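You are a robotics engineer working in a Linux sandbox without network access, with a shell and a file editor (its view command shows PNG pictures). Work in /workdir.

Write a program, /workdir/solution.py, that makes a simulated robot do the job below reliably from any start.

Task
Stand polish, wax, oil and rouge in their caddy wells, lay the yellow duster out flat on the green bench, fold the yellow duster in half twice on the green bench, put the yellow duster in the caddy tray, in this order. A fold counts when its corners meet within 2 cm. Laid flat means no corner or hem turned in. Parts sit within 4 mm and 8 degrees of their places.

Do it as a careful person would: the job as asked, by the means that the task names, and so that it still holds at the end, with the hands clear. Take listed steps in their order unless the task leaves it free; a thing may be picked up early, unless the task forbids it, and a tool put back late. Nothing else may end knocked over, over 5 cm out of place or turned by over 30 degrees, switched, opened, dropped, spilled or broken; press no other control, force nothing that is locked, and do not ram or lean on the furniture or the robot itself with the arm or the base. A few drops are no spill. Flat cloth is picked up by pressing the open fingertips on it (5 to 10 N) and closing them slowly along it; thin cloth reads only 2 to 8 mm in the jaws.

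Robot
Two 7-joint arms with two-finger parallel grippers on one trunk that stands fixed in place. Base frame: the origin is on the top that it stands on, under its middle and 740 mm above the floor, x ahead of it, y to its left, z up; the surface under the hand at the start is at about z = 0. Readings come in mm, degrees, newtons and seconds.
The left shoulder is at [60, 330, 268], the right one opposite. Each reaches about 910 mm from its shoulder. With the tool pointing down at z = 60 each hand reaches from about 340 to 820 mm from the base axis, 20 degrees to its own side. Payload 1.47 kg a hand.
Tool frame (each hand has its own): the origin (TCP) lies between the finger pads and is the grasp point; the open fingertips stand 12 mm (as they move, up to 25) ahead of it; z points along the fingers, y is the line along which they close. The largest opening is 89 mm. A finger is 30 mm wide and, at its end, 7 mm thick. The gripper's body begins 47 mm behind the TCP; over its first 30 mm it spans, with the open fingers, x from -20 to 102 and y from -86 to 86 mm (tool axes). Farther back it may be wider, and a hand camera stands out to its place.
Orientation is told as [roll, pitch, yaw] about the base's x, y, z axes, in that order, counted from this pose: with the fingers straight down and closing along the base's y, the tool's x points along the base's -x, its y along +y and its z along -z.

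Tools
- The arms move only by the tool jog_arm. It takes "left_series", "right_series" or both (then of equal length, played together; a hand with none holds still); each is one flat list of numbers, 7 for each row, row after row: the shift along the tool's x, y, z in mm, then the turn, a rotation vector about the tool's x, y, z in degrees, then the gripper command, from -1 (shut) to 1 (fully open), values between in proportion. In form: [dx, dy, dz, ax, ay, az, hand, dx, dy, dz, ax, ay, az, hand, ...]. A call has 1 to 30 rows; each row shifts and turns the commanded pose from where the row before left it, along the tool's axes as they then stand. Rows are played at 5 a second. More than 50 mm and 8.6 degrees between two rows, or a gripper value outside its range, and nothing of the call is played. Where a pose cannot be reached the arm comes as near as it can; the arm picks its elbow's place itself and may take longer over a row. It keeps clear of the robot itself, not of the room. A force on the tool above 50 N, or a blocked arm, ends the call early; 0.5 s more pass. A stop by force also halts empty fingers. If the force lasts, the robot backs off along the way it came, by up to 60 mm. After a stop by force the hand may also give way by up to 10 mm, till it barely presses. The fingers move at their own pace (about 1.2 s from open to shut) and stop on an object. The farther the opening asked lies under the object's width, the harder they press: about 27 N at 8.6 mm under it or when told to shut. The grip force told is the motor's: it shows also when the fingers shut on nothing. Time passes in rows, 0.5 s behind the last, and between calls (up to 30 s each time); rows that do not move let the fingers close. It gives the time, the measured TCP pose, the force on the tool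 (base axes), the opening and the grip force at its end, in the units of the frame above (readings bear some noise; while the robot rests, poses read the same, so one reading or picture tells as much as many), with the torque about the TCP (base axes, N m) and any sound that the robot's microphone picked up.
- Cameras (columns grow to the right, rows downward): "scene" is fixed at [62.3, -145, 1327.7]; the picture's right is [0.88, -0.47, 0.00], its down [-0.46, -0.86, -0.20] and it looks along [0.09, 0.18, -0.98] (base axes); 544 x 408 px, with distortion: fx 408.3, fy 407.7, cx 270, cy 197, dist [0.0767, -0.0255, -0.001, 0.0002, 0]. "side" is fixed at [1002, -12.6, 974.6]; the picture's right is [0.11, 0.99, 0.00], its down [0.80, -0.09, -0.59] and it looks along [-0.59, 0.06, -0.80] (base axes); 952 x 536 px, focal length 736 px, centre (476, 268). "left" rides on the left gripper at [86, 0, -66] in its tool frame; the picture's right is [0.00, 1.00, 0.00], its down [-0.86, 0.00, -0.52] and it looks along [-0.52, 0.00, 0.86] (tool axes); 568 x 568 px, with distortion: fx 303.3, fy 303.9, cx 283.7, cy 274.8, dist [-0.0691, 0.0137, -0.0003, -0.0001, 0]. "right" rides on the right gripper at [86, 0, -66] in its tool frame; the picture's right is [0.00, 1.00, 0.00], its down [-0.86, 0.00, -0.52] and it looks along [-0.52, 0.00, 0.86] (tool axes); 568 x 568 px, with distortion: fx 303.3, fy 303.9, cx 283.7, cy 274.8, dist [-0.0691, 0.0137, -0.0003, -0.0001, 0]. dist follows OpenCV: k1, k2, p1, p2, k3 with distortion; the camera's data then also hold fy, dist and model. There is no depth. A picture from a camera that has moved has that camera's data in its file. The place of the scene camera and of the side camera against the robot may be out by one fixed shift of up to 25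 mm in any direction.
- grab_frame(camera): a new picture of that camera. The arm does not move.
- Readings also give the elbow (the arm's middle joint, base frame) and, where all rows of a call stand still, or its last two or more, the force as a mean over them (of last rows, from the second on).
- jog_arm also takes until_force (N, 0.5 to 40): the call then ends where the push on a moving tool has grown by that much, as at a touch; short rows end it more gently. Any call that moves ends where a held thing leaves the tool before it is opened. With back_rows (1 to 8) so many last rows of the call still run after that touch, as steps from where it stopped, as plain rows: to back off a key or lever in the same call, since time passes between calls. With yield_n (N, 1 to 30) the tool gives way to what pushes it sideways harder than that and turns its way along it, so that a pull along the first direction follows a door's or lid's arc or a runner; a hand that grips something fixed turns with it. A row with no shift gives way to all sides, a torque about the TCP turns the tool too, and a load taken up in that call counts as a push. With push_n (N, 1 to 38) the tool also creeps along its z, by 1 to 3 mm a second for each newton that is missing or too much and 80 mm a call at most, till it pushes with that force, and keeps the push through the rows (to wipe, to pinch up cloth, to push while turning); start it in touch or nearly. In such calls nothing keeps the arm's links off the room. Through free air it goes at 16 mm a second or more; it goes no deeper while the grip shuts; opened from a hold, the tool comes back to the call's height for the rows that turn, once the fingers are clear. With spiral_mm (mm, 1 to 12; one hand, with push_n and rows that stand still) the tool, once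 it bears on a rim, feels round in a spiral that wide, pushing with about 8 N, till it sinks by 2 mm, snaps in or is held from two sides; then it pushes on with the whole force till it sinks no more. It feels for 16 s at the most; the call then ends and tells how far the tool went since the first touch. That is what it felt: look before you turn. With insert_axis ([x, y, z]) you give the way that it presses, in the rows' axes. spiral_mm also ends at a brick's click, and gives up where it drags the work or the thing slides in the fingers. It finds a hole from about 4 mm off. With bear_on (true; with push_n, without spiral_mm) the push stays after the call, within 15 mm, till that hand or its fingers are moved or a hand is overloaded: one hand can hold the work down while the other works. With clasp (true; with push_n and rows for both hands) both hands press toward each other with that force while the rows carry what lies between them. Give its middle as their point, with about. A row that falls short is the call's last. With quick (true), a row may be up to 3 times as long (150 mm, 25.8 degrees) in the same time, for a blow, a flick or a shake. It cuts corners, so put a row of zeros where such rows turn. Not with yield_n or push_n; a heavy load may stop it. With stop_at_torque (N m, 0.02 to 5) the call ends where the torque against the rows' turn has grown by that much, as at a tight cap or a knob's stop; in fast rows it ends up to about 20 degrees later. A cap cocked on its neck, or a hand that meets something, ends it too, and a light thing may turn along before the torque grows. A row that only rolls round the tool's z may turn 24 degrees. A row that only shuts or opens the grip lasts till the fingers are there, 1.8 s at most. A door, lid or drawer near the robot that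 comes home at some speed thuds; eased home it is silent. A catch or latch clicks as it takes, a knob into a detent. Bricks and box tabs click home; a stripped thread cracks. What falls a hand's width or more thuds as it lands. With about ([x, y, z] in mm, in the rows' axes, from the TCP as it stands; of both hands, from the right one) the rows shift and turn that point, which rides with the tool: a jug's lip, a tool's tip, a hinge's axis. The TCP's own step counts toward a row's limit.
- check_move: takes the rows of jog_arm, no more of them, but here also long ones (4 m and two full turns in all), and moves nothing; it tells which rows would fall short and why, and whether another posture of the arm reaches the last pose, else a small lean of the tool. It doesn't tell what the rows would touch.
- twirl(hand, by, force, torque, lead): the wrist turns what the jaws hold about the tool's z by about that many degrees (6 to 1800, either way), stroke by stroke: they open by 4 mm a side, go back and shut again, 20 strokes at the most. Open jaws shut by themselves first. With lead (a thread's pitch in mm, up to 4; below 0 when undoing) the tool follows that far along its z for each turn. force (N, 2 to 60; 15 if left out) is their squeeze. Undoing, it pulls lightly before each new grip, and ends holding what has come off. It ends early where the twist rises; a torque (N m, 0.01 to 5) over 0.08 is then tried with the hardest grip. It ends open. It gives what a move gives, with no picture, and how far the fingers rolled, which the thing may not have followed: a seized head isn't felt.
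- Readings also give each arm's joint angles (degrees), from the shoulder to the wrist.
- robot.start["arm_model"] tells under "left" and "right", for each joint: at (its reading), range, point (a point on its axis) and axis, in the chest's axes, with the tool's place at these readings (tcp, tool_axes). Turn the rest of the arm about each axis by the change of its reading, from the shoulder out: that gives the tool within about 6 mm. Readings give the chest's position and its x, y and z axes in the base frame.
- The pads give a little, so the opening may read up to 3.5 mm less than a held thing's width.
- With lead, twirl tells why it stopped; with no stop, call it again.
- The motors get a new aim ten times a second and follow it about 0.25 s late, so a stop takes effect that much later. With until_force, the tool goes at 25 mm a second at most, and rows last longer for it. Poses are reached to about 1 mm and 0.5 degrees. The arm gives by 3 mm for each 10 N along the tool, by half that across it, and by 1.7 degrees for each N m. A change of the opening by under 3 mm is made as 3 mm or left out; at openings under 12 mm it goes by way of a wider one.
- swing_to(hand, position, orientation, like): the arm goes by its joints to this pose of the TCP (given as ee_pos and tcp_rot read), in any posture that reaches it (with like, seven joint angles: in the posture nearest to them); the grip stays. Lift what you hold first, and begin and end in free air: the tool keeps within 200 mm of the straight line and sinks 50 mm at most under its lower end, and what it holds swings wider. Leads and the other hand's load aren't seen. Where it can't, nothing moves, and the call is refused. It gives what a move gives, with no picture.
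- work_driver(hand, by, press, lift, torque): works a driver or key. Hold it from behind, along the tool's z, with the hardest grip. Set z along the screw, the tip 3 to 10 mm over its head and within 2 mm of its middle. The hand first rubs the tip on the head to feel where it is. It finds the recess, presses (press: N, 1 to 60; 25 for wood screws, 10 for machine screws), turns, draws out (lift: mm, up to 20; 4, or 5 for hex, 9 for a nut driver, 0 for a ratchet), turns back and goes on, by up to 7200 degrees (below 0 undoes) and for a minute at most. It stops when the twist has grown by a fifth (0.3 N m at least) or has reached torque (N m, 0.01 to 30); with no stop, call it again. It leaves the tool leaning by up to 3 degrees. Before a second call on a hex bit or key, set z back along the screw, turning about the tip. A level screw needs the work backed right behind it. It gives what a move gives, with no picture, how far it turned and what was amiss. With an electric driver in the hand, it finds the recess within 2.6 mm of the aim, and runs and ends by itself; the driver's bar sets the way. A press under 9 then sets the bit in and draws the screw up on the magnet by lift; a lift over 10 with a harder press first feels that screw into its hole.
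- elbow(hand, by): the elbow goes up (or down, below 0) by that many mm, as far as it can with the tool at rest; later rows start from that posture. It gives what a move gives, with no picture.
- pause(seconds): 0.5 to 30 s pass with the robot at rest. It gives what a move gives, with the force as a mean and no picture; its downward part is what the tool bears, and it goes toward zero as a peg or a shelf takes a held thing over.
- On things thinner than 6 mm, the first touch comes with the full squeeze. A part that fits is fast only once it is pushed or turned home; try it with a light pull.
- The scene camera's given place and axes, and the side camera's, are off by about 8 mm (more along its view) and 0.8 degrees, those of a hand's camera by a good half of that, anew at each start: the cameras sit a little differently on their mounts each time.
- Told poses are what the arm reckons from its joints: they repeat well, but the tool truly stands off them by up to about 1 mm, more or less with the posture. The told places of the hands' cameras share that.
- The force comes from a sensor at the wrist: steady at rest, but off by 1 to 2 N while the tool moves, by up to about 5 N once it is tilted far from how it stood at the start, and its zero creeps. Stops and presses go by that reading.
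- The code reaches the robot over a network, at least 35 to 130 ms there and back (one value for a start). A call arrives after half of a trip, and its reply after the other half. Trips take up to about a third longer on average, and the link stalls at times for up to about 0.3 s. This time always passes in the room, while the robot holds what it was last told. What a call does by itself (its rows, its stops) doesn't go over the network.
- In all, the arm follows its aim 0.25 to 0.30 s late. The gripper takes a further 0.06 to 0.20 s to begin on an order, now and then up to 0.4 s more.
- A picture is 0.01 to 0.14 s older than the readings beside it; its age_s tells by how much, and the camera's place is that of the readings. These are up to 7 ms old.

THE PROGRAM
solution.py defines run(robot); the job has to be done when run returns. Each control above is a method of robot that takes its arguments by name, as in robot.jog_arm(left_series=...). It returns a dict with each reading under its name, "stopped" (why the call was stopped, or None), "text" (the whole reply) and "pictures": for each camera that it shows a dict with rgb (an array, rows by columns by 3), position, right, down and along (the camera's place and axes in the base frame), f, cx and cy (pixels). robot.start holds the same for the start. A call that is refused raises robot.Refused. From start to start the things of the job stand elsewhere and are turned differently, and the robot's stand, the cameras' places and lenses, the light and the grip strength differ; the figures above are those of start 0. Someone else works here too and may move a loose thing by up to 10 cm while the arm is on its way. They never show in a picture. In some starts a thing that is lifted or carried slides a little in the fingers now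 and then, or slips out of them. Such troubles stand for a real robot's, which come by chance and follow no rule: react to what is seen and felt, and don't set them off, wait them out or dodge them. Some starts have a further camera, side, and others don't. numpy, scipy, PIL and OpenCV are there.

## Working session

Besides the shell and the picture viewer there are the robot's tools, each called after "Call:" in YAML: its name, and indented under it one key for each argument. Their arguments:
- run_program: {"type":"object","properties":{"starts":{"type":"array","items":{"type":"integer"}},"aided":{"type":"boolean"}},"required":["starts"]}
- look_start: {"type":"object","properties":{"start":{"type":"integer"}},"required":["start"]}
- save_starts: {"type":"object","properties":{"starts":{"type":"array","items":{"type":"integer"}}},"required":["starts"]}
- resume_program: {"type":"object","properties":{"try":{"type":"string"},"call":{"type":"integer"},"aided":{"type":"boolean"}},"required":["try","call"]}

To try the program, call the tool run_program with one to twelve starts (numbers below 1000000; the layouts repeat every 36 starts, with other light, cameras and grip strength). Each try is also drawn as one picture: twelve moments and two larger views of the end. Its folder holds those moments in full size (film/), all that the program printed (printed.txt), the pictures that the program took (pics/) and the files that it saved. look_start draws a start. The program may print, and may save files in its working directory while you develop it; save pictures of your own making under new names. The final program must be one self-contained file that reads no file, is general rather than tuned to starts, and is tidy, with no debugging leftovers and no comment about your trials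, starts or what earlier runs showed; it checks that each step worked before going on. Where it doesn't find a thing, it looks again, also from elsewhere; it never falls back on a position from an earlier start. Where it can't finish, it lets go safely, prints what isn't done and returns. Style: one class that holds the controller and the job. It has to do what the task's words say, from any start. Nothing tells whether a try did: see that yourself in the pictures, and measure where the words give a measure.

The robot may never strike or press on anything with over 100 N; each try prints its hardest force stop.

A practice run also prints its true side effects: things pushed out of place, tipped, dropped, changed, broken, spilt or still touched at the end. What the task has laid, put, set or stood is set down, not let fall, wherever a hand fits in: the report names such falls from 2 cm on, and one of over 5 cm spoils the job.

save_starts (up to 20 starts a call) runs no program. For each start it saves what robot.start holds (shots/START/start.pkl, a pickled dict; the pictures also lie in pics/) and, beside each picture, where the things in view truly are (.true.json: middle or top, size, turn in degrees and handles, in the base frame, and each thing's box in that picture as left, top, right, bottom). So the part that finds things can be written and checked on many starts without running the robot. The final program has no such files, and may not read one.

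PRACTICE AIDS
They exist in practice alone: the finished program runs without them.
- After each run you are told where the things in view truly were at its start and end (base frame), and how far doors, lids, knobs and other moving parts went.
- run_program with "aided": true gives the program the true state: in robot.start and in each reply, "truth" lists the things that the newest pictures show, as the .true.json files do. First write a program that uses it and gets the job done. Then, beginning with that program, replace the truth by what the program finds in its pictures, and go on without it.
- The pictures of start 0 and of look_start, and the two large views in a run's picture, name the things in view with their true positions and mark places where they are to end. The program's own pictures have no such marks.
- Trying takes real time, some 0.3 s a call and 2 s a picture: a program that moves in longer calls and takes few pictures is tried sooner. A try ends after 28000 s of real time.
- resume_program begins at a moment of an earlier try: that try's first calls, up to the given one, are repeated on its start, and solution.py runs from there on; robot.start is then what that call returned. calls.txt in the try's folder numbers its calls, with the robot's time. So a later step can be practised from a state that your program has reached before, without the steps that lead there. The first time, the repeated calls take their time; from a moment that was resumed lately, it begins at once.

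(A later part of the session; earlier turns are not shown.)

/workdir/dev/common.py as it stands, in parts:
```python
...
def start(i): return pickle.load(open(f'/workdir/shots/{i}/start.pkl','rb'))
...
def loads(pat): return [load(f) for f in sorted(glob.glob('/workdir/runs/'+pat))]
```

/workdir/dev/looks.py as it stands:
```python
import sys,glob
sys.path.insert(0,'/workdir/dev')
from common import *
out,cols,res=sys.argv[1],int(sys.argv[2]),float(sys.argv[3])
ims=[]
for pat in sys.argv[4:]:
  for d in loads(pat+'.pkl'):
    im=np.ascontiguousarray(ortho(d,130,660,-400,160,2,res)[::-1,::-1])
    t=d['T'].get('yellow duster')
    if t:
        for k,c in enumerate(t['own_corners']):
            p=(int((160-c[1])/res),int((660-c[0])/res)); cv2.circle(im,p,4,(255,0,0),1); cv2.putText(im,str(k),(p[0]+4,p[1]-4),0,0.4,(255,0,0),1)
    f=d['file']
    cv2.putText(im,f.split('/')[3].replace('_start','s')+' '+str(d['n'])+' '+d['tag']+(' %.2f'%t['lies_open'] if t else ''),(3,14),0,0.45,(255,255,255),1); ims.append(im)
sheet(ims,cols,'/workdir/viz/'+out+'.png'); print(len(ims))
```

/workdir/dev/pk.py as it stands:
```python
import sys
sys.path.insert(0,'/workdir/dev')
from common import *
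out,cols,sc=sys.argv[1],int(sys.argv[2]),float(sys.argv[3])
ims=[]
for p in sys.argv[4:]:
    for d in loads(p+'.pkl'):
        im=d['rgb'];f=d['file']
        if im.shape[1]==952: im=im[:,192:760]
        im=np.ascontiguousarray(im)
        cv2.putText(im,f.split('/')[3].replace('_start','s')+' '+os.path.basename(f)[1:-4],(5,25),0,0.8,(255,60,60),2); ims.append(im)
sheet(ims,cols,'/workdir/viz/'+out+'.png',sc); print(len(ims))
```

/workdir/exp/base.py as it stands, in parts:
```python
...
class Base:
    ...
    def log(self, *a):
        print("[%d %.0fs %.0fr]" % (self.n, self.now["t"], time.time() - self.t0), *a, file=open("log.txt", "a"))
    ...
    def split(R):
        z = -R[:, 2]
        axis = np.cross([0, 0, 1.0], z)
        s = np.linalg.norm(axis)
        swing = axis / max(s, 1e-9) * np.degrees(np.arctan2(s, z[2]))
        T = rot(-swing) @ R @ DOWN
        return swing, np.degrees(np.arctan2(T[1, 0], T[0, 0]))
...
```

```bash
cd /workdir; cat > dev/recs.py <<'E'
import glob,json,sys
R=[]
for f in sorted(glob.glob('/workdir/runs/%s_*/log.txt'%sys.argv[1])):
    for l in open(f):
        if ' REC ' in l:
            r=json.loads(l[l.index('{'):]); r['run']=f.split('_start')[1].split('/')[0]; r['h']=l.split(' REC ')[1][0]; R.append(r)
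E
python3 - 007 <<'E'
exec(open('/workdir/dev/recs.py').read())
import numpy as np
print(len(R))
for k in ('g','push','n','margin','inset'):
    for v in sorted({r[k] for r in R}):
        s=[r for r in R if r[k]==v]; print(k,v,len(s),'miss',sum(r['o2']<0.4 for r in s),'lost',sum(r.get('o3',1)<0.4 for r in s),'dt',np.mean([r['dt'] for r in s]).round(1))
for r in R:
    if r['o2']<0.4 or r.get('o3',1)<0.4: print(r)
print()
for r in R:
    if r['opened']>0.8: print(*[r.get(k) for k in 'run h it g push n margin inset d z F M o1 z1 F1 o2 o3 gap'.split()])
E
```

```text
152
g 36.0 58 miss 7 lost 1 dt 1.9
g 50.0 52 miss 2 lost 0 dt 2.1
g 64.0 42 miss 6 lost 0 dt 2.3
push 6.0 80 miss 10 lost 0 dt 2.1
push 10.0 72 miss 5 lost 1 dt 2.1
n 2 76 miss 5 lost 0 dt 1.8
n 5 76 miss 10 lost 1 dt 2.3
margin 0.0 50 miss 1 lost 0 dt 2.1
margin 10.0 50 miss 5 lost 0 dt 2.1
margin 20.0 52 miss 9 lost 1 dt 2.0
inset 10.0 86 miss 11 lost 0 dt 2.1
inset 18.0 66 miss 4 lost 1 dt 2.1
{'g': 36.0, 'push': 6.0, 'n': 5, 'margin': 10.0, 'inset': 10.0, 'd': 67, 'angle': 101, 'opened': 0.21, 'it': 1, 'z': 241.6, 'F': 0.2, 'M': 0.032, 'o1': 13.9, 'z1': 241.9, 'F1': [0.2, 0.3, 0.2], 'dt': 1.2, 'o2': 0.0, 'run': '0', 'h': 'l'}
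{'g': 36.0, 'push': 6.0, 'n': 5, 'margin': 10.0, 'inset': 18.0, 'd': 110, 'angle': 100, 'opened': 0.21, 'it': 1, 'z': 149.0, 'F': -0.1, 'M': -0.012, 'o1': 14.8, 'z1': 148.7, 'F1': [0.0, 0.3, -0.2], 'dt': 1.2, 'o2': 0.0, 'run': '0', 'h': 'r'}
{'g': 50.0, 'push': 6.0, 'n': 5, 'margin': 10.0, 'inset': 18.0, 'd': 74, 'angle': 102, 'opened': 0.22, 'it': 2, 'z': 268.3, 'F': -0.1, 'M': -0.042, 'o1': 30.4, 'z1': 268.0, 'F1': [-0.1, 0.0, 0.2], 'dt': 1.0, 'o2': 0.0, 'run': '0', 'h': 'l'}
{'g': 50.0, 'push': 6.0, 'n': 5, 'margin': 0.0, 'inset': 10.0, 'd': 111, 'angle': 109, 'opened': 0.22, 'it': 2, 'z': 163.6, 'F': 0.1, 'M': 0.031, 'o1': 29.9, 'z1': 163.2, 'F1': [-0.1, -0.1, 0.1], 'dt': 1.0, 'o2': 0.0, 'run': '0', 'h': 'r'}
{'g': 64.0, 'push': 6.0, 'n': 5, 'margin': 20.0, 'inset': 18.0, 'd': 63, 'angle': 99, 'opened': 0.22, 'it': 3, 'z': 261.7, 'F': -0.5, 'M': 0.042, 'o1': 38.8, 'z1': 261.7, 'F1': [0.2, 0.0, -0.5], 'dt': 1.1, 'o2': 0.0, 'run': '0', 'h': 'l'}
{'g': 64.0, 'push': 6.0, 'n': 5, 'margin': 20.0, 'inset': 10.0, 'd': 111, 'angle': 111, 'opened': 0.22, 'it': 3, 'z': 157.1, 'F': -0.1, 'M': -0.008, 'o1': 38.8, 'z1': 156.7, 'F1': [0.1, -0.2, -0.1], 'dt': 1.1, 'o2': 0.0, 'run': '0', 'h': 'r'}
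{'g': 36.0, 'push': 10.0, 'n': 2, 'margin': 20.0, 'inset': 10.0, 'd': 54, 'angle': 90, 'opened': 0.24, 'it': 4, 'z': 296.8, 'F': -0.2, 'M': 0.034, 'o1': 0.0, 'z1': 298.0, 'F1': [0.1, 0.1, -0.3], 'dt': 1.0, 'o2': 0.0, 'run': '0', 'h': 'l'}
{'g': 36.0, 'push': 10.0, 'n': 2, 'margin': 10.0, 'inset': 10.0, 'd': 117, 'angle': 118, 'opened': 0.24, 'it': 4, 'z': 169.0, 'F': 0.3, 'M': -0.05, 'o1': 0.0, 'z1': 169.5, 'F1': [0.3, 0.3, 0.1], 'dt': 1.0, 'o2': 0.0, 'run': '0', 'h': 'r'}
{'g': 64.0, 'push': 10.0, 'n': 2, 'margin': 20.0, 'inset': 18.0, 'd': 55, 'angle': 92, 'opened': 0.24, 'it': 5, 'z': 259.9, 'F': 0.5, 'M': 0.03, 'o1': 6.8, 'z1': 260.6, 'F1': [-0.3, 0.2, 0.2], 'dt': 1.0, 'o2': 0.0, 'run': '0', 'h': 'l'}
{'g': 64.0, 'push': 10.0, 'n': 2, 'margin': 20.0, 'inset': 10.0, 'd': 116, 'angle': 123, 'opened': 0.24, 'it': 5, 'z': 148.4, 'F': -0.2, 'M': 0.011, 'o1': 6.8, 'z1': 148.1, 'F1': [0.3, -0.2, -0.1], 'dt': 1.0, 'o2': 0.0, 'run': '0', 'h': 'r'}
{'g': 64.0, 'push': 6.0, 'n': 5, 'margin': 20.0, 'inset': 10.0, 'd': 53, 'angle': 96, 'opened': 0.25, 'it': 6, 'z': 239.8, 'F': 0.4, 'M': 0.015, 'o1': 0.0, 'z1': 233.8, 'F1': [-0.1, -0.1, -0.2], 'dt': 2.2, 'o2': 0.0, 'run': '0', 'h': 'l'}
{'g': 64.0, 'push': 6.0, 'n': 5, 'margin': 20.0, 'inset': 10.0, 'd': 97, 'angle': 125, 'opened': 0.25, 'it': 6, 'z': 145.7, 'F': 0.1, 'M': -0.045, 'o1': 0.0, 'z1': 139.3, 'F1': [0.5, 0.1, 0.1], 'dt': 2.2, 'o2': 0.0, 'run': '0', 'h': 'r'}
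{'g': 36.0, 'push': 10.0, 'n': 2, 'margin': 20.0, 'inset': 10.0, 'd': 5, 'angle': 98, 'opened': 0.95, 'it': 7, 'z': 26.5, 'F': 10.0, 'M': -0.048, 'o1': 0.0, 'z1': 26.3, 'F1': [0.4, 0.5, 8.6], 'dt': 1.6, 'o2': 0.0, 'run': '15', 'h': 'l'}
{'g': 36.0, 'push': 6.0, 'n': 5, 'margin': 10.0, 'inset': 10.0, 'd': 22, 'angle': 107, 'opened': 0.94, 'it': 4, 'z': 26.8, 'F': 5.3, 'M': -0.015, 'o1': 0.0, 'z1': 26.4, 'F1': [0.2, 0.8, 5.1], 'dt': 2.2, 'o2': 0.0, 'run': '17', 'h': 'l'}
{'g': 36.0, 'push': 6.0, 'n': 5, 'margin': 20.0, 'inset': 10.0, 'd': 6, 'angle': 98, 'opened': 0.46, 'it': 2, 'z': 26.8, 'F': 6.2, 'M': 0.113, 'o1': 0.0, 'z1': 26.8, 'F1': [0.0, -0.8, 5.3], 'dt': 2.1, 'o2': 0.0, 'run': '23', 'h': 'l'}
{'g': 36.0, 'push': 10.0, 'n': 5, 'margin': 20.0, 'inset': 18.0, 'd': 11, 'angle': 100, 'opened': 0.72, 'it': 6, 'z': 25.6, 'F': 13.5, 'M': 0.022, 'o1': 2.7, 'z1': 26.6, 'F1': [-2.0, -3.0, 17.6], 'dt': 2.2, 'o2': 2.0, 'o3': 0.0, 'gap': 251, 'zrel': 28.0, 'run': '27', 'h': 'r'}

10 l 6 64.0 10.0 2 0.0 10.0 25 20.1 8.6 -0.017 9.1 26.3 [2.6, -5.0, 9.8] 6.1 3.5 183
10 r 6 64.0 10.0 2 0.0 10.0 8 22.4 10.7 -0.07 4.8 27.4 [0.5, 3.0, 12.0] 3.2 3.2 183
15 l 6 36.0 6.0 5 20.0 10.0 8 26.3 8.6 -0.11 3.0 26.4 [0.0, -1.8, 6.4] 3.0 3.0 233
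15 r 6 36.0 6.0 5 10.0 10.0 4 26.1 6.9 0.087 3.3 26.4 [0.3, 1.1, 7.8] 3.0 3.0 233
15 l 7 36.0 10.0 2 20.0 10.0 5 26.5 10.0 -0.048 0.0 26.3 [0.4, 0.5, 8.6] 0.0 None None
15 r 7 36.0 10.0 2 10.0 10.0 3 26.0 10.1 0.011 3.0 26.5 [0.8, 1.4, 8.4] 2.2 None None
17 l 4 36.0 6.0 5 10.0 10.0 22 26.8 5.3 -0.015 0.0 26.4 [0.2, 0.8, 5.1] 0.0 None None
17 r 4 36.0 6.0 5 0.0 18.0 6 26.3 5.1 0.217 2.8 26.5 [-1.4, -0.7, 5.6] 2.8 None None
17 l 5 50.0 10.0 5 20.0 18.0 21 24.5 9.9 -0.028 4.3 26.9 [-1.0, 1.4, 10.6] 4.3 4.0 233
17 r 5 50.0 10.0 5 0.0 18.0 8 23.8 10.6 0.17 8.4 26.9 [0.4, 1.1, 9.6] 2.8 2.8 233
17 l 6 50.0 6.0 2 0.0 10.0 5 23.6 4.8 0.13 3.1 26.0 [-0.1, 1.8, 8.3] 2.8 2.8 268
17 r 6 50.0 6.0 2 0.0 10.0 5 23.7 6.8 0.116 2.8 26.3 [-0.4, -1.8, 6.9] 2.8 2.8 268
17 l 7 36.0 6.0 5 10.0 18.0 19 26.7 6.0 0.015 0.9 26.5 [-0.2, 1.2, 5.5] 0.9 0.9 391
17 r 7 36.0 6.0 5 20.0 18.0 5 26.2 7.3 0.06 3.1 26.5 [-0.8, -1.6, 6.9] 2.8 2.8 391
25 l 3 50.0 10.0 5 10.0 10.0 0 24.9 9.4 -0.04 3.1 26.8 [0.1, -5.2, 8.0] 2.8 2.8 93
25 r 3 50.0 10.0 5 20.0 18.0 65 23.8 12.6 -0.169 2.8 25.9 [0.9, 2.6, 9.9] 2.8 2.8 93
27 l 4 64.0 6.0 5 10.0 18.0 9 21.6 8.5 -0.011 3.6 26.8 [0.2, -2.0, 3.2] 3.6 3.6 113
27 r 4 64.0 6.0 5 20.0 10.0 45 22.0 10.7 -0.05 6.8 27.6 [0.0, 1.9, 3.2] 2.7 2.7 113
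31 l 3 50.0 10.0 5 10.0 10.0 7 24.2 10.0 -0.082 3.1 27.0 [0.3, -6.9, 9.0] 2.9 2.9 149
31 r 3 50.0 10.0 5 20.0 10.0 32 24.0 9.0 -0.021 4.1 26.9 [-0.5, 1.8, 11.0] 3.1 3.1 149
```

```bash
cd /workdir; python3 dev/looks.py t1 9 2.6 '007_start15/p*left_[le]*' '007_start17/p*left_[le]*' '007_start21/p*left_[le]*' '007_start27/p*left_[le]*' '007_start31/p*left_[le]*' '007_start32/p*left_[le]*' '007_start10/p*left_[le]*'; python3 dev/pk.py t2 6 0.55 '007_start17/p*held' '007_start15/p*held'
```

```text
63
32
```

View /workdir/viz/t1.png

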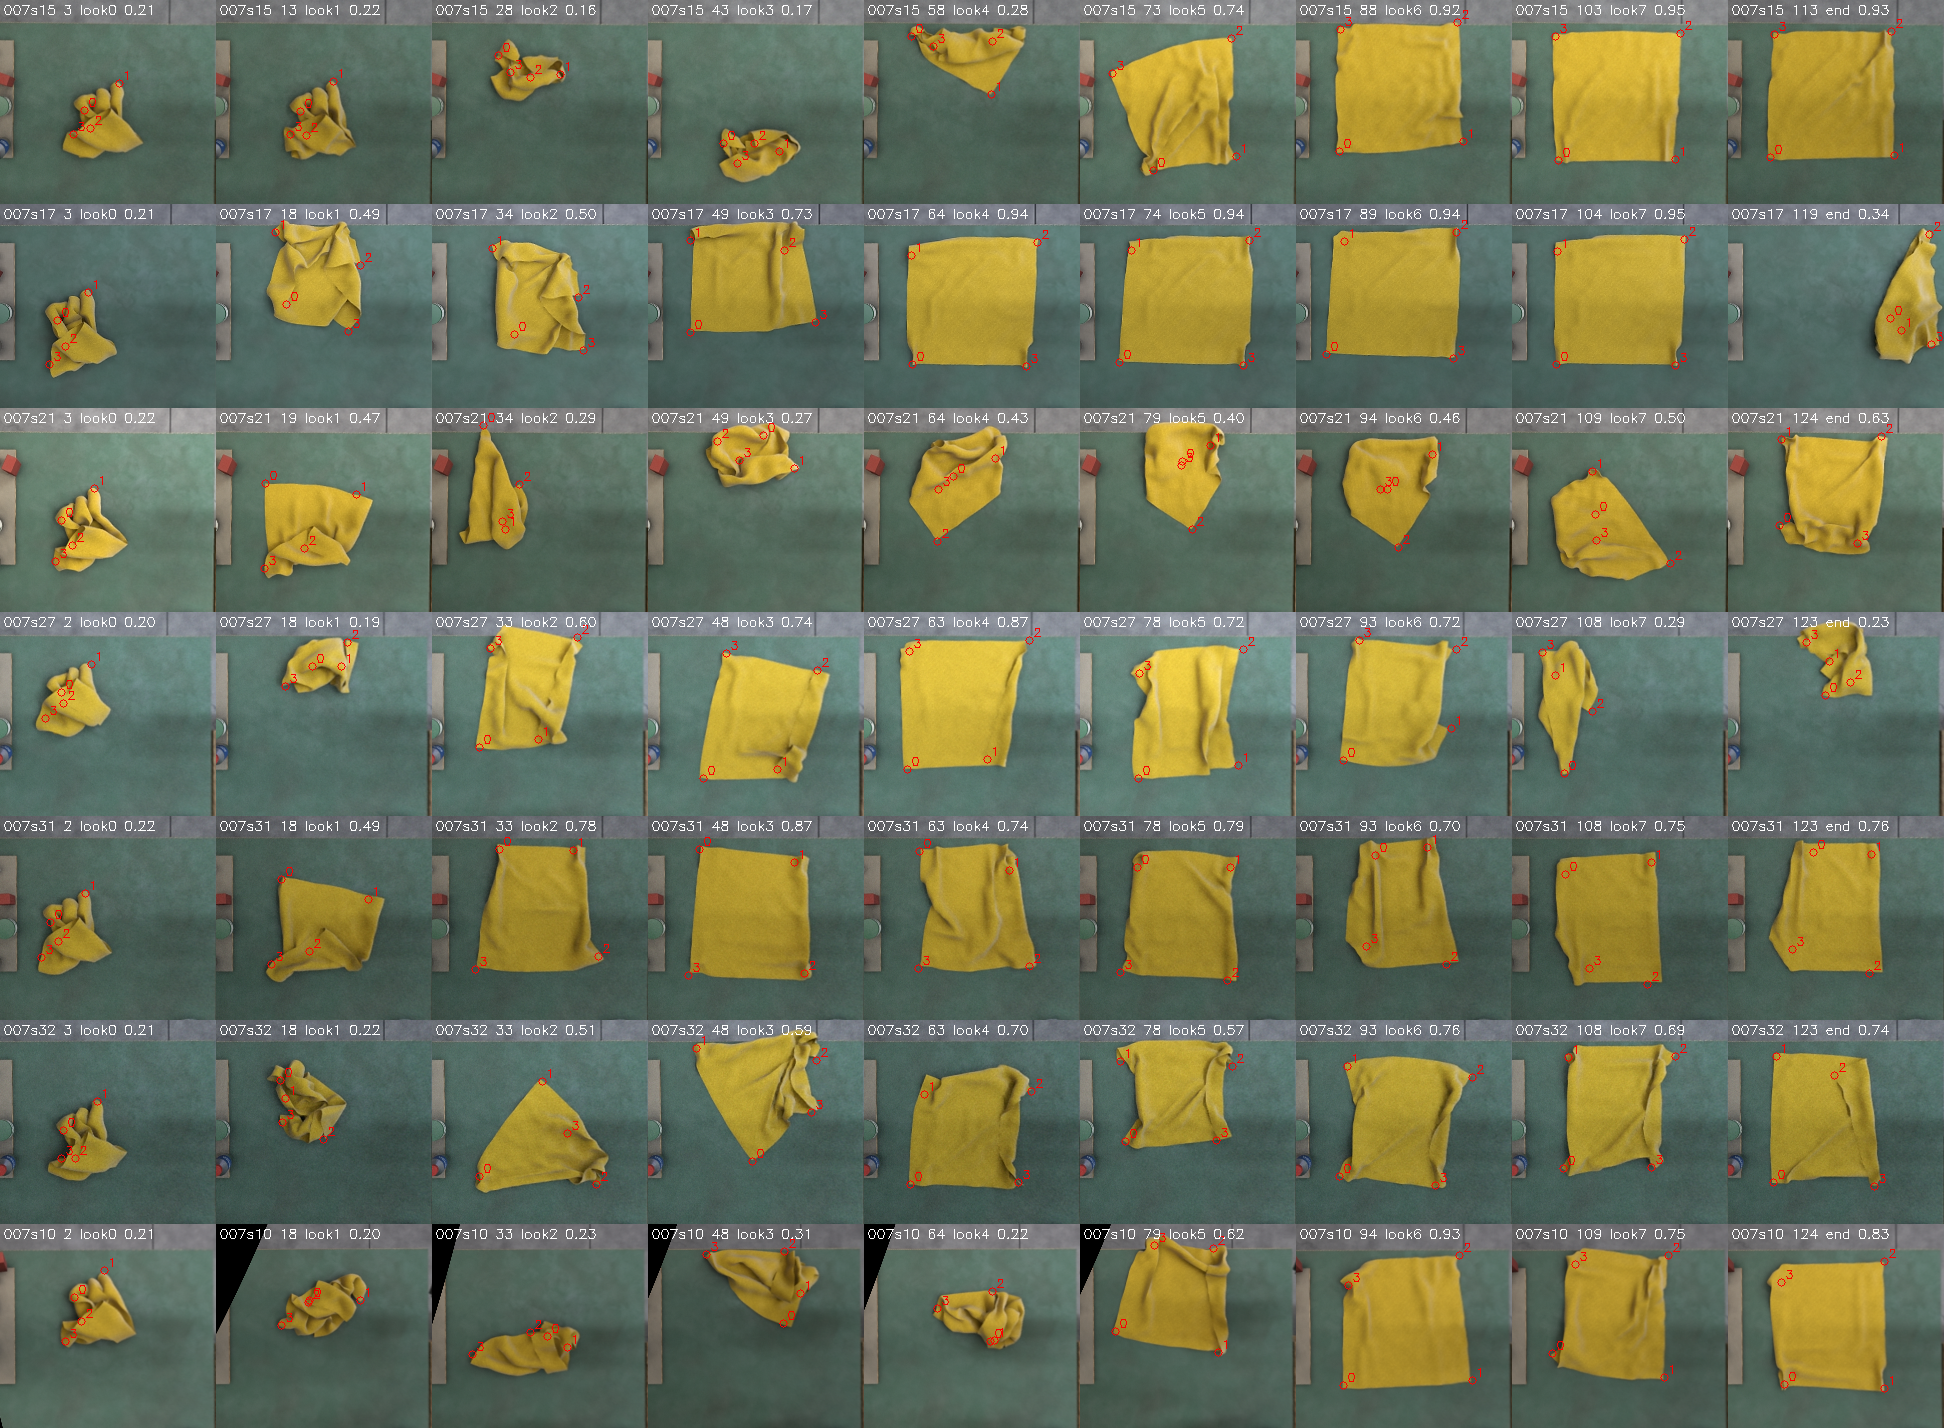

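View /workdir/viz/t2.png

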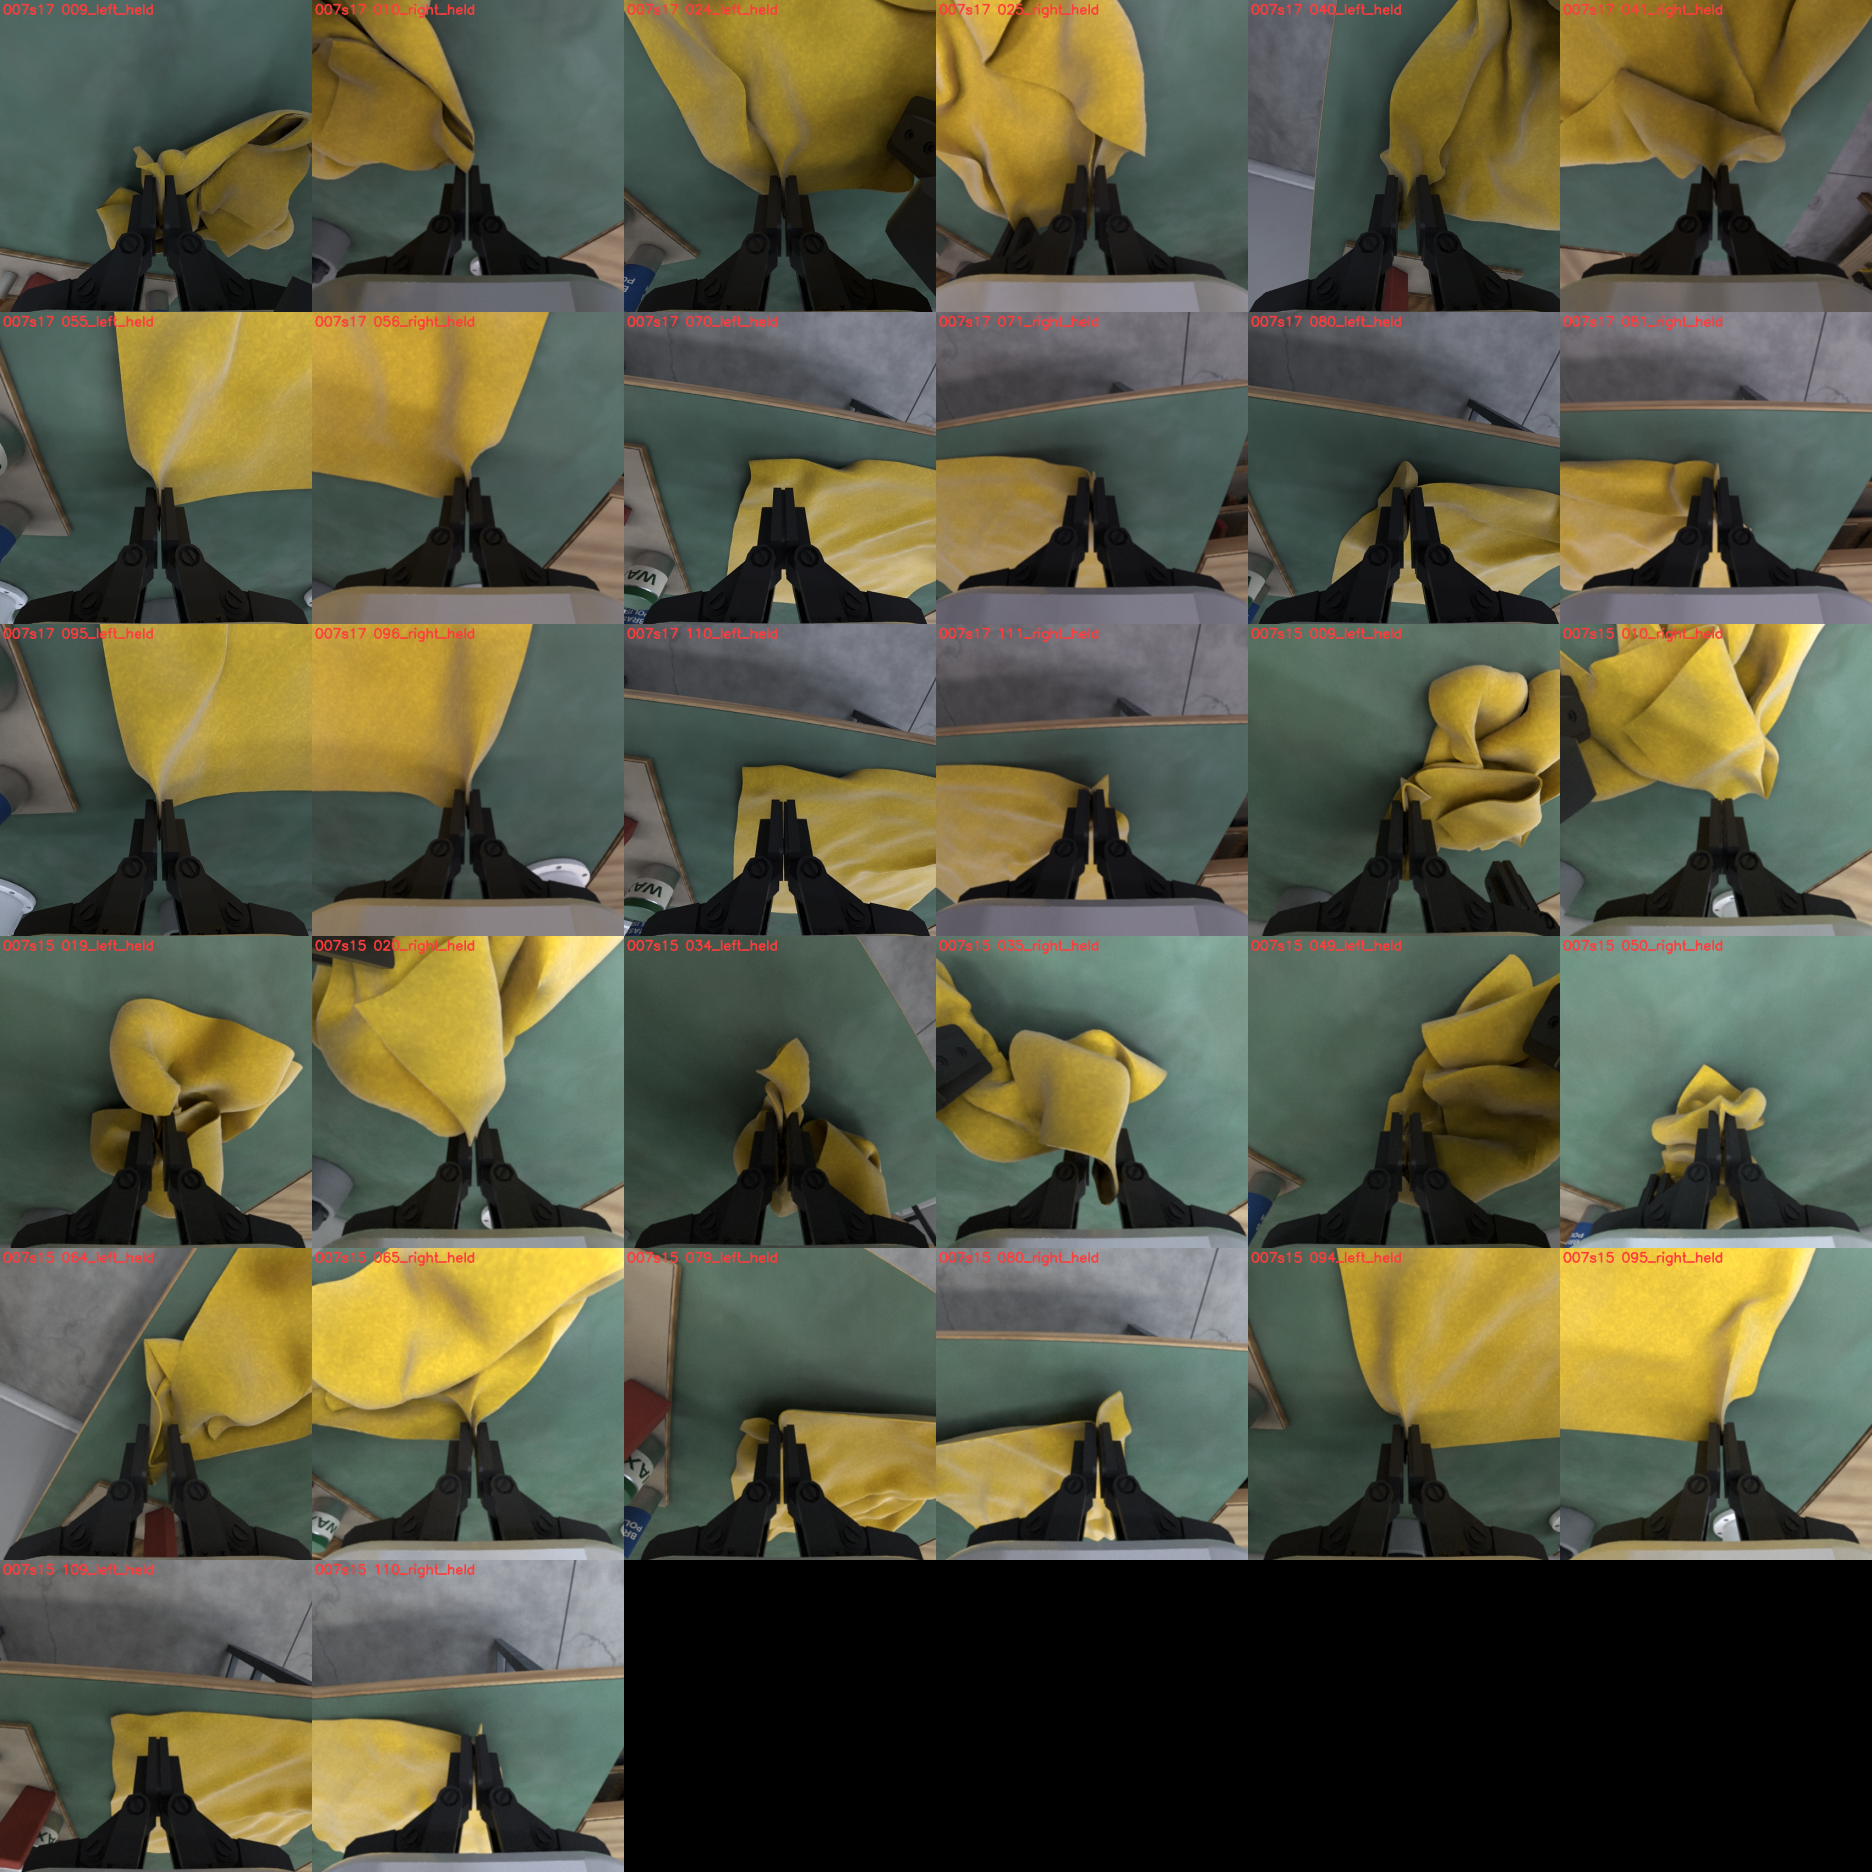

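```bash
mkdir -p /workdir/src; cd /workdir; cat > src/a_head.py <<'E'
"""Fill the polishing caddy, then spread the duster, fold it twice and lay it in the tray.

Lengths are in mm and angles in degrees, in the robot's base frame.
"""
import cv2
import numpy as np
from scipy.spatial.transform import Rotation

HANDS = ("left", "right")
SIDE_OF = {"left": 1, "right": -1}
SHOULDER = {"left": np.array([60.0, 330.0, 268.0]), "right": np.array([60.0, -330.0, 268.0])}
UPPER_ARM, FOREARM, WRIST_BACK, WRIST_ASIDE = 297.7, 351.2, 247.0, 76.0
ELBOW_LEAN = 118.0          # an upper arm that leans farther back comes near the wall
OPEN = 88.7
FINGERTIP = 25.0            # ahead of the TCP, with the jaws nearly shut
CAMERA = np.array([86.0, 0.0, -66.0])
DOWN = np.diag([-1.0, 1.0, -1.0])
UP = np.array([0.0, 0.0, 1.0])

DUSTER = 330.0              # length of a hem
BITE = 44.0                 # opening from which cloth is pinched
MAP_X, MAP_Y = (100, 700), (-480, 280)


class Hitch(Exception):
    """A step did not go as planned and has to be tried again."""


def rot(vector):
    return Rotation.from_rotvec(np.asarray(vector, float), degrees=True).as_matrix()


def unit(vector):
    vector = np.asarray(vector, float)
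    return vector / np.maximum(np.linalg.norm(vector, axis=-1, keepdims=True), 1e-9)


def heading(vector):
    return np.degrees(np.arctan2(vector[1], vector[0]))


def toward(angle):
    return np.array([np.cos(np.radians(angle)), np.sin(np.radians(angle))])


def across(vector):
    """The plane vector turned a quarter turn to the left."""
    return np.asarray(vector) @ [[0.0, 1.0], [-1.0, 0.0]]


def tool(yaw, lean=(0.0, 0.0)):
    """Fingers down, the camera facing yaw; lean swings the fingertips toward +x and +y."""
    return rot([lean[1], -lean[0], 0]) @ rot([0, 0, yaw]) @ DOWN


E
cat > src/b_motion.py <<'E'
class CaddyJob:
    """The controller of both arms and the job that they do."""

    def __init__(self, robot):
        self.robot = robot
        self.now = dict(robot.start)
        self.grip = {hand: OPEN for hand in HANDS}
        self.mount = np.zeros(6)        # shift and turn of the left camera from its told place
        self.caddy = None               # x, y and turn
        self.spot = None                # middle of the clear part of the bench

    # ---------------------------------------------------------------- arms

    def call(self, name, **arguments):
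        try:
            reply = getattr(self.robot, name)(**arguments)
        except self.robot.Refused as refusal:
            raise Hitch(f"{name} was refused: {refusal}") from None
        self.now.update(reply)
        return reply

    def pos(self, hand):
        return np.array(self.now[hand + "_ee_pos"], float)

    def ori(self, hand):
        return Rotation.from_euler("xyz", self.now[hand + "_tcp_rot"], degrees=True).as_matrix() @ DOWN

    def force(self, hand):
        return np.array(self.now[hand + "_wrist_force"], float)

    def opening(self, hand):
        return self.now[hand + "_opening"]

    @staticmethod
    def split(axes):
        """An orientation as the swing of the fingers out of the vertical and the yaw."""
        pivot = np.cross(axes[:, 2], UP)
        swing = unit(pivot) * np.degrees(np.arctan2(np.linalg.norm(pivot), -axes[2, 2]))
        return swing, heading((rot(-swing) @ axes @ DOWN)[:, 0])

    @staticmethod
    def arm_shape(hand, point, axes):
        """Azimuth of the arm's plane, angle of the upper arm in it, and distance to the wrist."""
        wrist = point - WRIST_BACK * axes[:, 2] - SHOULDER[hand]
        out = unit(wrist * [1, 1, 0])
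        wrist = wrist - WRIST_ASIDE * unit(np.cross(axes[:, 2], np.cross(out, UP)))
        reach = np.linalg.norm(wrist)
        bend = np.arccos(np.clip((UPPER_ARM**2 + reach**2 - FOREARM**2) / (2 * UPPER_ARM * reach), -1, 1))
        return heading(out), np.degrees(bend + np.arctan2(wrist[2], wrist @ out)), reach

    def can_reach(self, hand, point, axes):
        _, lean, reach = self.arm_shape(hand, np.asarray(point, float), axes)
        return lean < ELBOW_LEAN + 3 and 125 < reach < 632

    def off_wall(self, hand, point, axes):
        """The point, moved out from the shoulder until the elbow keeps clear of the wall."""
        point = np.array(point, float)
        out = unit((point - SHOULDER[hand]) * [1, 1, 0])
        while self.arm_shape(hand, point, axes)[1] > ELBOW_LEAN:
            point += 2 * out
        return point

    def roll_at(self, hand, point, axes):
        """About what the last joint reads at this pose."""
        turn = self.split(axes)[1] - self.arm_shape(hand, point, axes)[0]
        return SIDE_OF[hand] * (turn % 360 - 180)

    def leg(self, hand, start, end):
        """The poses between two poses, as a function of the share of the way gone."""
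        (swing0, yaw0), (swing1, yaw1) = self.split(start[1]), self.split(end[1])
        turn = (SIDE_OF[hand] * (self.roll_at(hand, *end) - self.roll_at(hand, *start))
                + self.arm_shape(hand, *end)[0] - self.arm_shape(hand, *start)[0])
        slack = [np.linalg.norm(self.off_wall(hand, *pose) - pose[0]) for pose in (start, end)]

        def pose_at(share):
            axes = rot(swing0 + share * (swing1 - swing0)) @ rot([0, 0, yaw0 + share * turn]) @ DOWN
            point = start[0] + share * (end[0] - start[0])
            push = self.off_wall(hand, point, axes) - point
            needed = np.linalg.norm(push) - np.interp(share, (0, 1), slack)
            return point + unit(push) * max(needed, 0), axes

        return pose_at, np.linalg.norm(end[0] - start[0]), np.hypot(turn, np.linalg.norm(swing1 - swing0))

    def rows_for(self, paths, step):
        """Rows for jog_arm, and where they end.

        A path is a list of (point, axes, opening, least number of rows); None keeps what there is.
        """
        state = {hand: (self.pos(hand), self.ori(hand), self.grip[hand]) for hand in paths}
        rows = {hand: [] for hand in paths}
        for stage in zip(*paths.values()):
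            legs, count = {}, 1
            for hand, waypoint in zip(paths, stage):
                *goal, least = (*waypoint, None, None, None)[:4]
                goal = [old if new is None else np.asarray(new, float) for old, new in zip(state[hand], goal)]
                pose_at, length, angle = self.leg(hand, state[hand][:2], goal[:2])
                count = max(count, least or 1, int(np.ceil(length / step)), int(np.ceil(angle / 7.5)))
                legs[hand] = pose_at, state[hand][2] if least else goal[2], goal[2]
                state[hand] = goal
            while True:
                shares = np.linspace(0, 1, count + 1)
                poses = {hand: [pose_at(share) for share in shares] for hand, (pose_at, _, _) in legs.items()}
                if all(np.linalg.norm(b[0] - a[0]) < 49 for way in poses.values() for a, b in zip(way, way[1:])):
                    break
                count += 1
            for hand, way in poses.items():
                for (p0, r0), (p1, r1), width in zip(way, way[1:], np.interp(shares[1:], (0, 1), legs[hand][1:])):
                    turn = Rotation.from_matrix(r0.T @ r1).as_rotvec(degrees=True)
                    rows[hand].append([*(r0.T @ (p1 - p0)), *turn, np.clip(2 * width / OPEN - 1, -1, 1)])
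        return rows, state

    def move(self, paths, step=40.0, **options):
        """Play the paths together. With options, returns why the call stopped, if it did."""
        rows, ends = self.rows_for(paths, step)
        for first in range(0, len(next(iter(rows.values()))), 30):
            series = {hand + "_series": np.ravel(rows[hand][first:first + 30]).tolist() for hand in paths}
            stopped = self.call("jog_arm", **series, **options)["stopped"]
            if stopped:
                break
        if stopped and (not options or "limit" in stopped or "blocked" in stopped):
            raise Hitch(stopped)
        for hand, (point, _, width) in ends.items():
            self.grip[hand] = float(width)
            if not options and np.linalg.norm(self.pos(hand) - point) > 12:
                raise Hitch(f"the {hand} hand fell short")
        return stopped

    def go(self, hand, *waypoints, **options):
        return self.move({hand: waypoints}, **options)

    def straighten(self, hand):
        """Bring the elbow back over the line from the shoulder to the wrist."""
        point, axes = self.pos(hand), self.ori(hand)
        azimuth, lean, _ = self.arm_shape(hand, point, axes)
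        joints = self.now[hand + "_joint angles"]
        like = [-SIDE_OF[hand] * azimuth, 80 - lean, 0, joints[3], 0, joints[5], self.roll_at(hand, point, axes)]
        if abs(joints[0] - like[0]) > 25:
            self.call("swing_to", hand=hand, position=point.tolist(), orientation=self.now[hand + "_tcp_rot"],
                      like=[float(angle) for angle in like])

    @staticmethod
    def viewpoint(eye, target, yaw):
        """Tool pose that puts the camera at eye, the part of its picture above the fingers on target."""
        along = unit(np.subtract(target, eye))
        right = np.r_[across(toward(yaw)), 0]
        right = unit(right - along * (right @ along))
        axes = np.column_stack([np.cross(right, along), right, along]) @ rot([0, 12, 0])
        return eye - axes @ CAMERA, axes

    def park(self, hand):
        point = [370, 330, 300] if hand == "left" else [330, -470, 260]
        return point, tool(180), OPEN

E
cat > src/dev.py <<'E'


import time, pickle, json
class Dev(CaddyJob):
    def __init__(self, robot):
        super().__init__(robot); self.n = 0; self.t0 = time.time(); self.tag = ""
        for h in HANDS:
            o = self.opening(h); self.grip[h] = OPEN if o > 80 else 0 if o < 15 else o
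    def call(self, name, **kw):
        r = super().call(name, **kw); self.n += 1
        if name == "grab_frame":
            cam = kw["camera"]; d = dict(r["pictures"][cam])
            d.update(tag=self.tag, cam=cam, truth=r.get("truth"), n=self.n, mount=self.mount, caddy=self.caddy, spot=self.spot, now={k: v for k, v in self.now.items() if k.startswith(("left", "right"))})
            d["rgb"] = cv2.imencode(".png", d["rgb"][..., ::-1])[1].tobytes()
            pickle.dump(d, open("p%03d_%s_%s.pkl" % (self.n, cam, self.tag), "wb"))
        elif name != "check_move":
            print(self.n, r["t"], name, r["stopped"], *[(self.now[h + "_ee_pos"], self.now[h + "_joint angles"], self.now[h + "_elbow"], self.now[h + "_opening"], self.now[h + "_wrist_force"]) for h in HANDS], file=open("moves.txt", "a"))
            for h in HANDS:
                if r[h + "_elbow"][0] < -100: self.note("ELBOW", h, r[h + "_elbow"], self.pos(h))
        return r
    def note(self, *a):
        f = lambda x: np.round(x, 1).tolist() if isinstance(x, (np.ndarray, float, np.floating)) else [f(y) for y in x] if isinstance(x, (list, tuple)) else {k: f(v) for k, v in x.items()} if isinstance(x, dict) else x
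        print("[%d %.0fs %.0fr]" % (self.n, self.now["t"], time.time() - self.t0), *[f(x) for x in a], file=open("log.txt", "a"))
    def mark(self, tag): self.tag = tag
    def tr(self, name):
        for t in self.now.get("truth") or []:
            if name in t["name"]: return t
    def snap(self, cam, tag):
        self.tag = tag
        try: self.call("grab_frame", camera=cam)
        except Hitch: return
        t = self.tr("duster")
        if t: self.note("snap", tag, np.array(t["own_corners"]).astype(int), t["top_z"], t["lies_open"])
E
cat > src/x1.py <<'E'
def run(robot):
    j = Dev(robot)
    def T(tag, paths):
        try: j.move(paths)
        except Hitch as e: j.note("HITCH", e)
        j.note(tag, *[(h, j.pos(h), j.now[h + "_joint angles"], j.now[h + "_elbow"], np.array(j.arm_shape(h, j.pos(h), j.ori(h))), j.roll_at(h, j.pos(h), j.ori(h))) for h in paths])
    T("start", {h: [(None,)] for h in HANDS})
    for h in HANDS: j.straighten(h)
    T("straight", {h: [(None,)] for h in HANDS})
    def bar(x, z, gap, lean=0, y=-112): return {h: [([x, y + s * gap / 2, z], tool(180, (lean, 0)), 0)] for h, s in SIDE_OF.items()}
    for k in range(2):
        T("look", {"left": [(*j.viewpoint([400, 0, 560], [400, -100, 0], 180), OPEN)], "right": [j.park("right")]})
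        j.snap("left", "look")
        for h in HANDS: j.straighten(h)
        T("near", bar(265, 70, 280))
        T("hang", bar(420, 370, 270))
        T("far hang", bar(570, 360, 270, 15))
        T("near lay", bar(255, 80, 270, -10))
        T("near hang", bar(250, 360, 270, -25))
        T("far lay", bar(567, 80, 270))
        T("x bar", {"left": [([567, -112, 90], tool(180))], "right": [([263, -112, 90], tool(180))]})
        T("x bar up", {"left": [([567, -125, 210], tool(180))], "right": [([263, -125, 210], tool(180))]})
        T("fold2", {"left": [([415, 30, 100], tool(270))], "right": [([415, -108, 100], tool(90))]})
        T("fold2 up", {"left": [([415, 30, 230], tool(270))], "right": [([415, -108, 230], tool(90))]})
        T("tray hang", {"left": [([345, 420, 230], tool(270, (0, 0)))], "right": [([345, 282, 230], tool(90, (0, 15)))]})
        T("tray lay", {"left": [([505, 420, 90], tool(270, (0, 0)))], "right": [([505, 282, 90], tool(90, (10, 15)))]})
        T("back", {"left": [([415, 300, 300], tool(270))], "right": [([415, 0, 230], tool(90))]})
E
cat src/a_head.py src/b_motion.py src/dev.py src/x1.py > solution.py; python3 - <<'E'
import sys; sys.path[:0]=['/workdir','/workdir/dev']
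from solution import *
from common import start
class R: start=start(0)
j=CaddyJob(R)
for h in HANDS: print(j.arm_shape(h,j.pos(h),j.ori(h)),j.roll_at(h,j.pos(h),j.ori(h)),j.now[h+'_joint angles'])
p,a=j.viewpoint([400,0,560],[400,-100,0],180); print(p,a.round(2),np.linalg.det(a),j.split(a))
print(j.arm_shape('right',np.array([300,-330,30.]),tool(0)), j.arm_shape('right',np.array([300,-330,30.]),tool(0,(-20,0))),tool(0,(-20,10))[:,2])
import time;t=time.time();r,e=j.rows_for({'left':[(p,a)],'right':[j.park('right')]},40);print(len(r['left']),time.time()-t,np.abs(np.array(r['right'])).max(0))
E
```

```text
(np.float64(-13.085725007519832), np.float64(78.41726860597277), np.float64(515.8122558179606)) -166.91427499248016 [81.9, -47.5, -44.6, 123.8, -31.4, 93.4, -133.9]
(np.float64(36.43802808983798), np.float64(65.19572417703573), np.float64(565.5062144384925)) -143.56197191016201 [48.3, -16.0, -10.2, 116.5, -2.9, 79.3, -140.9]
[329.60147793 -14.49185451 478.84561476] [[ 0.98 -0.    0.21]
 [ 0.04 -0.98 -0.17]
 [ 0.2   0.18 -0.96]] 0.9999999999999994 (array([ -9.97558382, -12.06193808,   0.        ]), np.float64(-178.9331071959009))
(np.float64(0.0), np.float64(71.35746521518075), np.float64(316.12813857674865)) (np.float64(0.0), np.float64(54.044160934727664), np.float64(397.17788822248116)) [-0.34027212  0.17013606 -0.92480733]
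25 0.015005111694335938 [15.16557853 15.18894808  2.776       0.          0.          7.2
  1.        ]
```

```bash
cd /workdir; sed -i 's/wrist = wrist - WRIST_ASIDE \* unit(np.cross(axes\[:, 2\], np.cross(out, UP)))/wrist = wrist + WRIST_ASIDE * unit(np.cross(axes[:, 2], np.cross(out, UP)))/' src/b_motion.py; cat src/a_head.py src/b_motion.py src/dev.py src/x1.py > solution.py; python3 - <<'E'
import sys; sys.path[:0]=['/workdir','/workdir/dev']
from solution import *
from common import start
class R: start=start(0)
j=CaddyJob(R)
for h in HANDS: print(j.arm_shape(h,j.pos(h),j.ori(h)))
print(j.arm_shape('right',np.array([330,-470,260.]),tool(180)))
E
```

```text
(np.float64(-13.085725007519832), np.float64(107.92971541660403), np.float64(405.28781942253863))
(np.float64(36.43802808983798), np.float64(95.58632426695361), np.float64(445.87200117460355))
(np.float64(-27.4075754378184), np.float64(114.09372751174901), np.float64(330.4058183049044))
```

Call:
run_program:
  starts: [0,12]
  aided: true

```text
start 0: the program ran to its end; ended at 89 s after 36 calls; force stops 0; side effects: none; picture: runs/008_start0/film.png
truly, at the start (base frame, mm): small oil bottle middle [512.0, 170.0, 53.0], turned 90.0 degrees; brass polish bottle middle [258.0, 191.0, 57.0], turned 72.0 degrees; wax tin middle [365.0, 142.0, 34.0], turned -80.0 degrees; red rouge bar middle [310.0, 186.0, 44.0], turned 95.0 degrees; yellow duster middle [315.0, -111.0, 21.0], its own corners [[371.0, -63.0, 1.0], [417.0, -174.0, 5.0], [308.0, -81.0, 41.0], [298.0, -28.0, 12.0]], 22% lying open; green bench top [200.0, 195.0, 0.0], turned -90.0 degrees; caddy tray top [429.0, 351.0, 14.0], turned 90.0 degrees; oak polishing caddy middle [400.0, 351.0, 25.0], turned 90.0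 degrees; polishing board middle [400.0, 295.0, 5.0], turned 90.0 degrees
truly, at the end (base frame, mm): small oil bottle middle [512.0, 170.0, 53.0], turned 90.0 degrees; brass polish bottle middle [258.0, 191.0, 57.0], turned 72.0 degrees; wax tin middle [365.0, 142.0, 34.0], turned -80.0 degrees; red rouge bar middle [310.0, 186.0, 44.0], turned 95.0 degrees; yellow duster middle [315.0, -111.0, 21.0], its own corners [[371.0, -63.0, 1.0], [417.0, -175.0, 4.0], [308.0, -81.0, 42.0], [298.0, -28.0, 12.0]], 22% lying open; green bench top [200.0, 195.0, 0.0], turned -90.0 degrees; caddy tray top [429.0, 351.0, 14.0], turned 90.0 degrees; oak polishing caddy middle [400.0, 351.0, 25.0], turned 90.0 degrees; polishing board middle [400.0, 295.0, 5.0], turned 90.0 degrees

start 12: the program ran to its end; ended at 89 s after 34 calls; force stops 0; side effects: none; picture: runs/008_start12/film.png
truly, at the start (base frame, mm): small oil bottle middle [512.0, 170.0, 53.0], turned 90.0 degrees; brass polish bottle middle [299.0, 186.0, 57.0], turned -139.0 degrees; wax tin middle [377.0, 106.0, 31.0], turned -169.0 degrees; red rouge bar middle [483.0, 124.0, 44.0], turned -130.0 degrees; yellow duster middle [376.0, -21.0, 23.0], its own corners [[385.0, 35.0, 1.0], [482.0, 7.0, 1.0], [331.0, -12.0, 53.0], [269.0, 8.0, 1.0]], 21% lying open; green bench top [200.0, 195.0, 0.0], turned -90.0 degrees; caddy tray top [429.0, 351.0, 14.0], turned 90.0 degrees; oak polishing caddy middle [400.0, 351.0, 25.0], turned 90.0 degrees; polishing board middle [400.0, 295.0, 5.0], turned 90.0 degrees
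truly, at the end (base frame, mm): small oil bottle middle [512.0, 170.0, 53.0], turned 90.0 degrees; brass polish bottle middle [299.0, 186.0, 57.0], turned -139.0 degrees; wax tin middle [377.0, 106.0, 31.0], turned -169.0 degrees; red rouge bar middle [483.0, 124.0, 44.0], turned -130.0 degrees; yellow duster middle [376.0, -21.0, 23.0], its own corners [[385.0, 35.0, 1.0], [482.0, 7.0, 1.0], [331.0, -12.0, 53.0], [269.0, 8.0, 1.0]], 21% lying open; green bench top [200.0, 195.0, 0.0], turned -90.0 degrees; caddy tray top [429.0, 351.0, 14.0], turned 90.0 degrees; oak polishing caddy middle [400.0, 351.0, 25.0], turned 90.0 degrees; polishing board middle [400.0, 295.0, 5.0], turned 90.0 degrees
```

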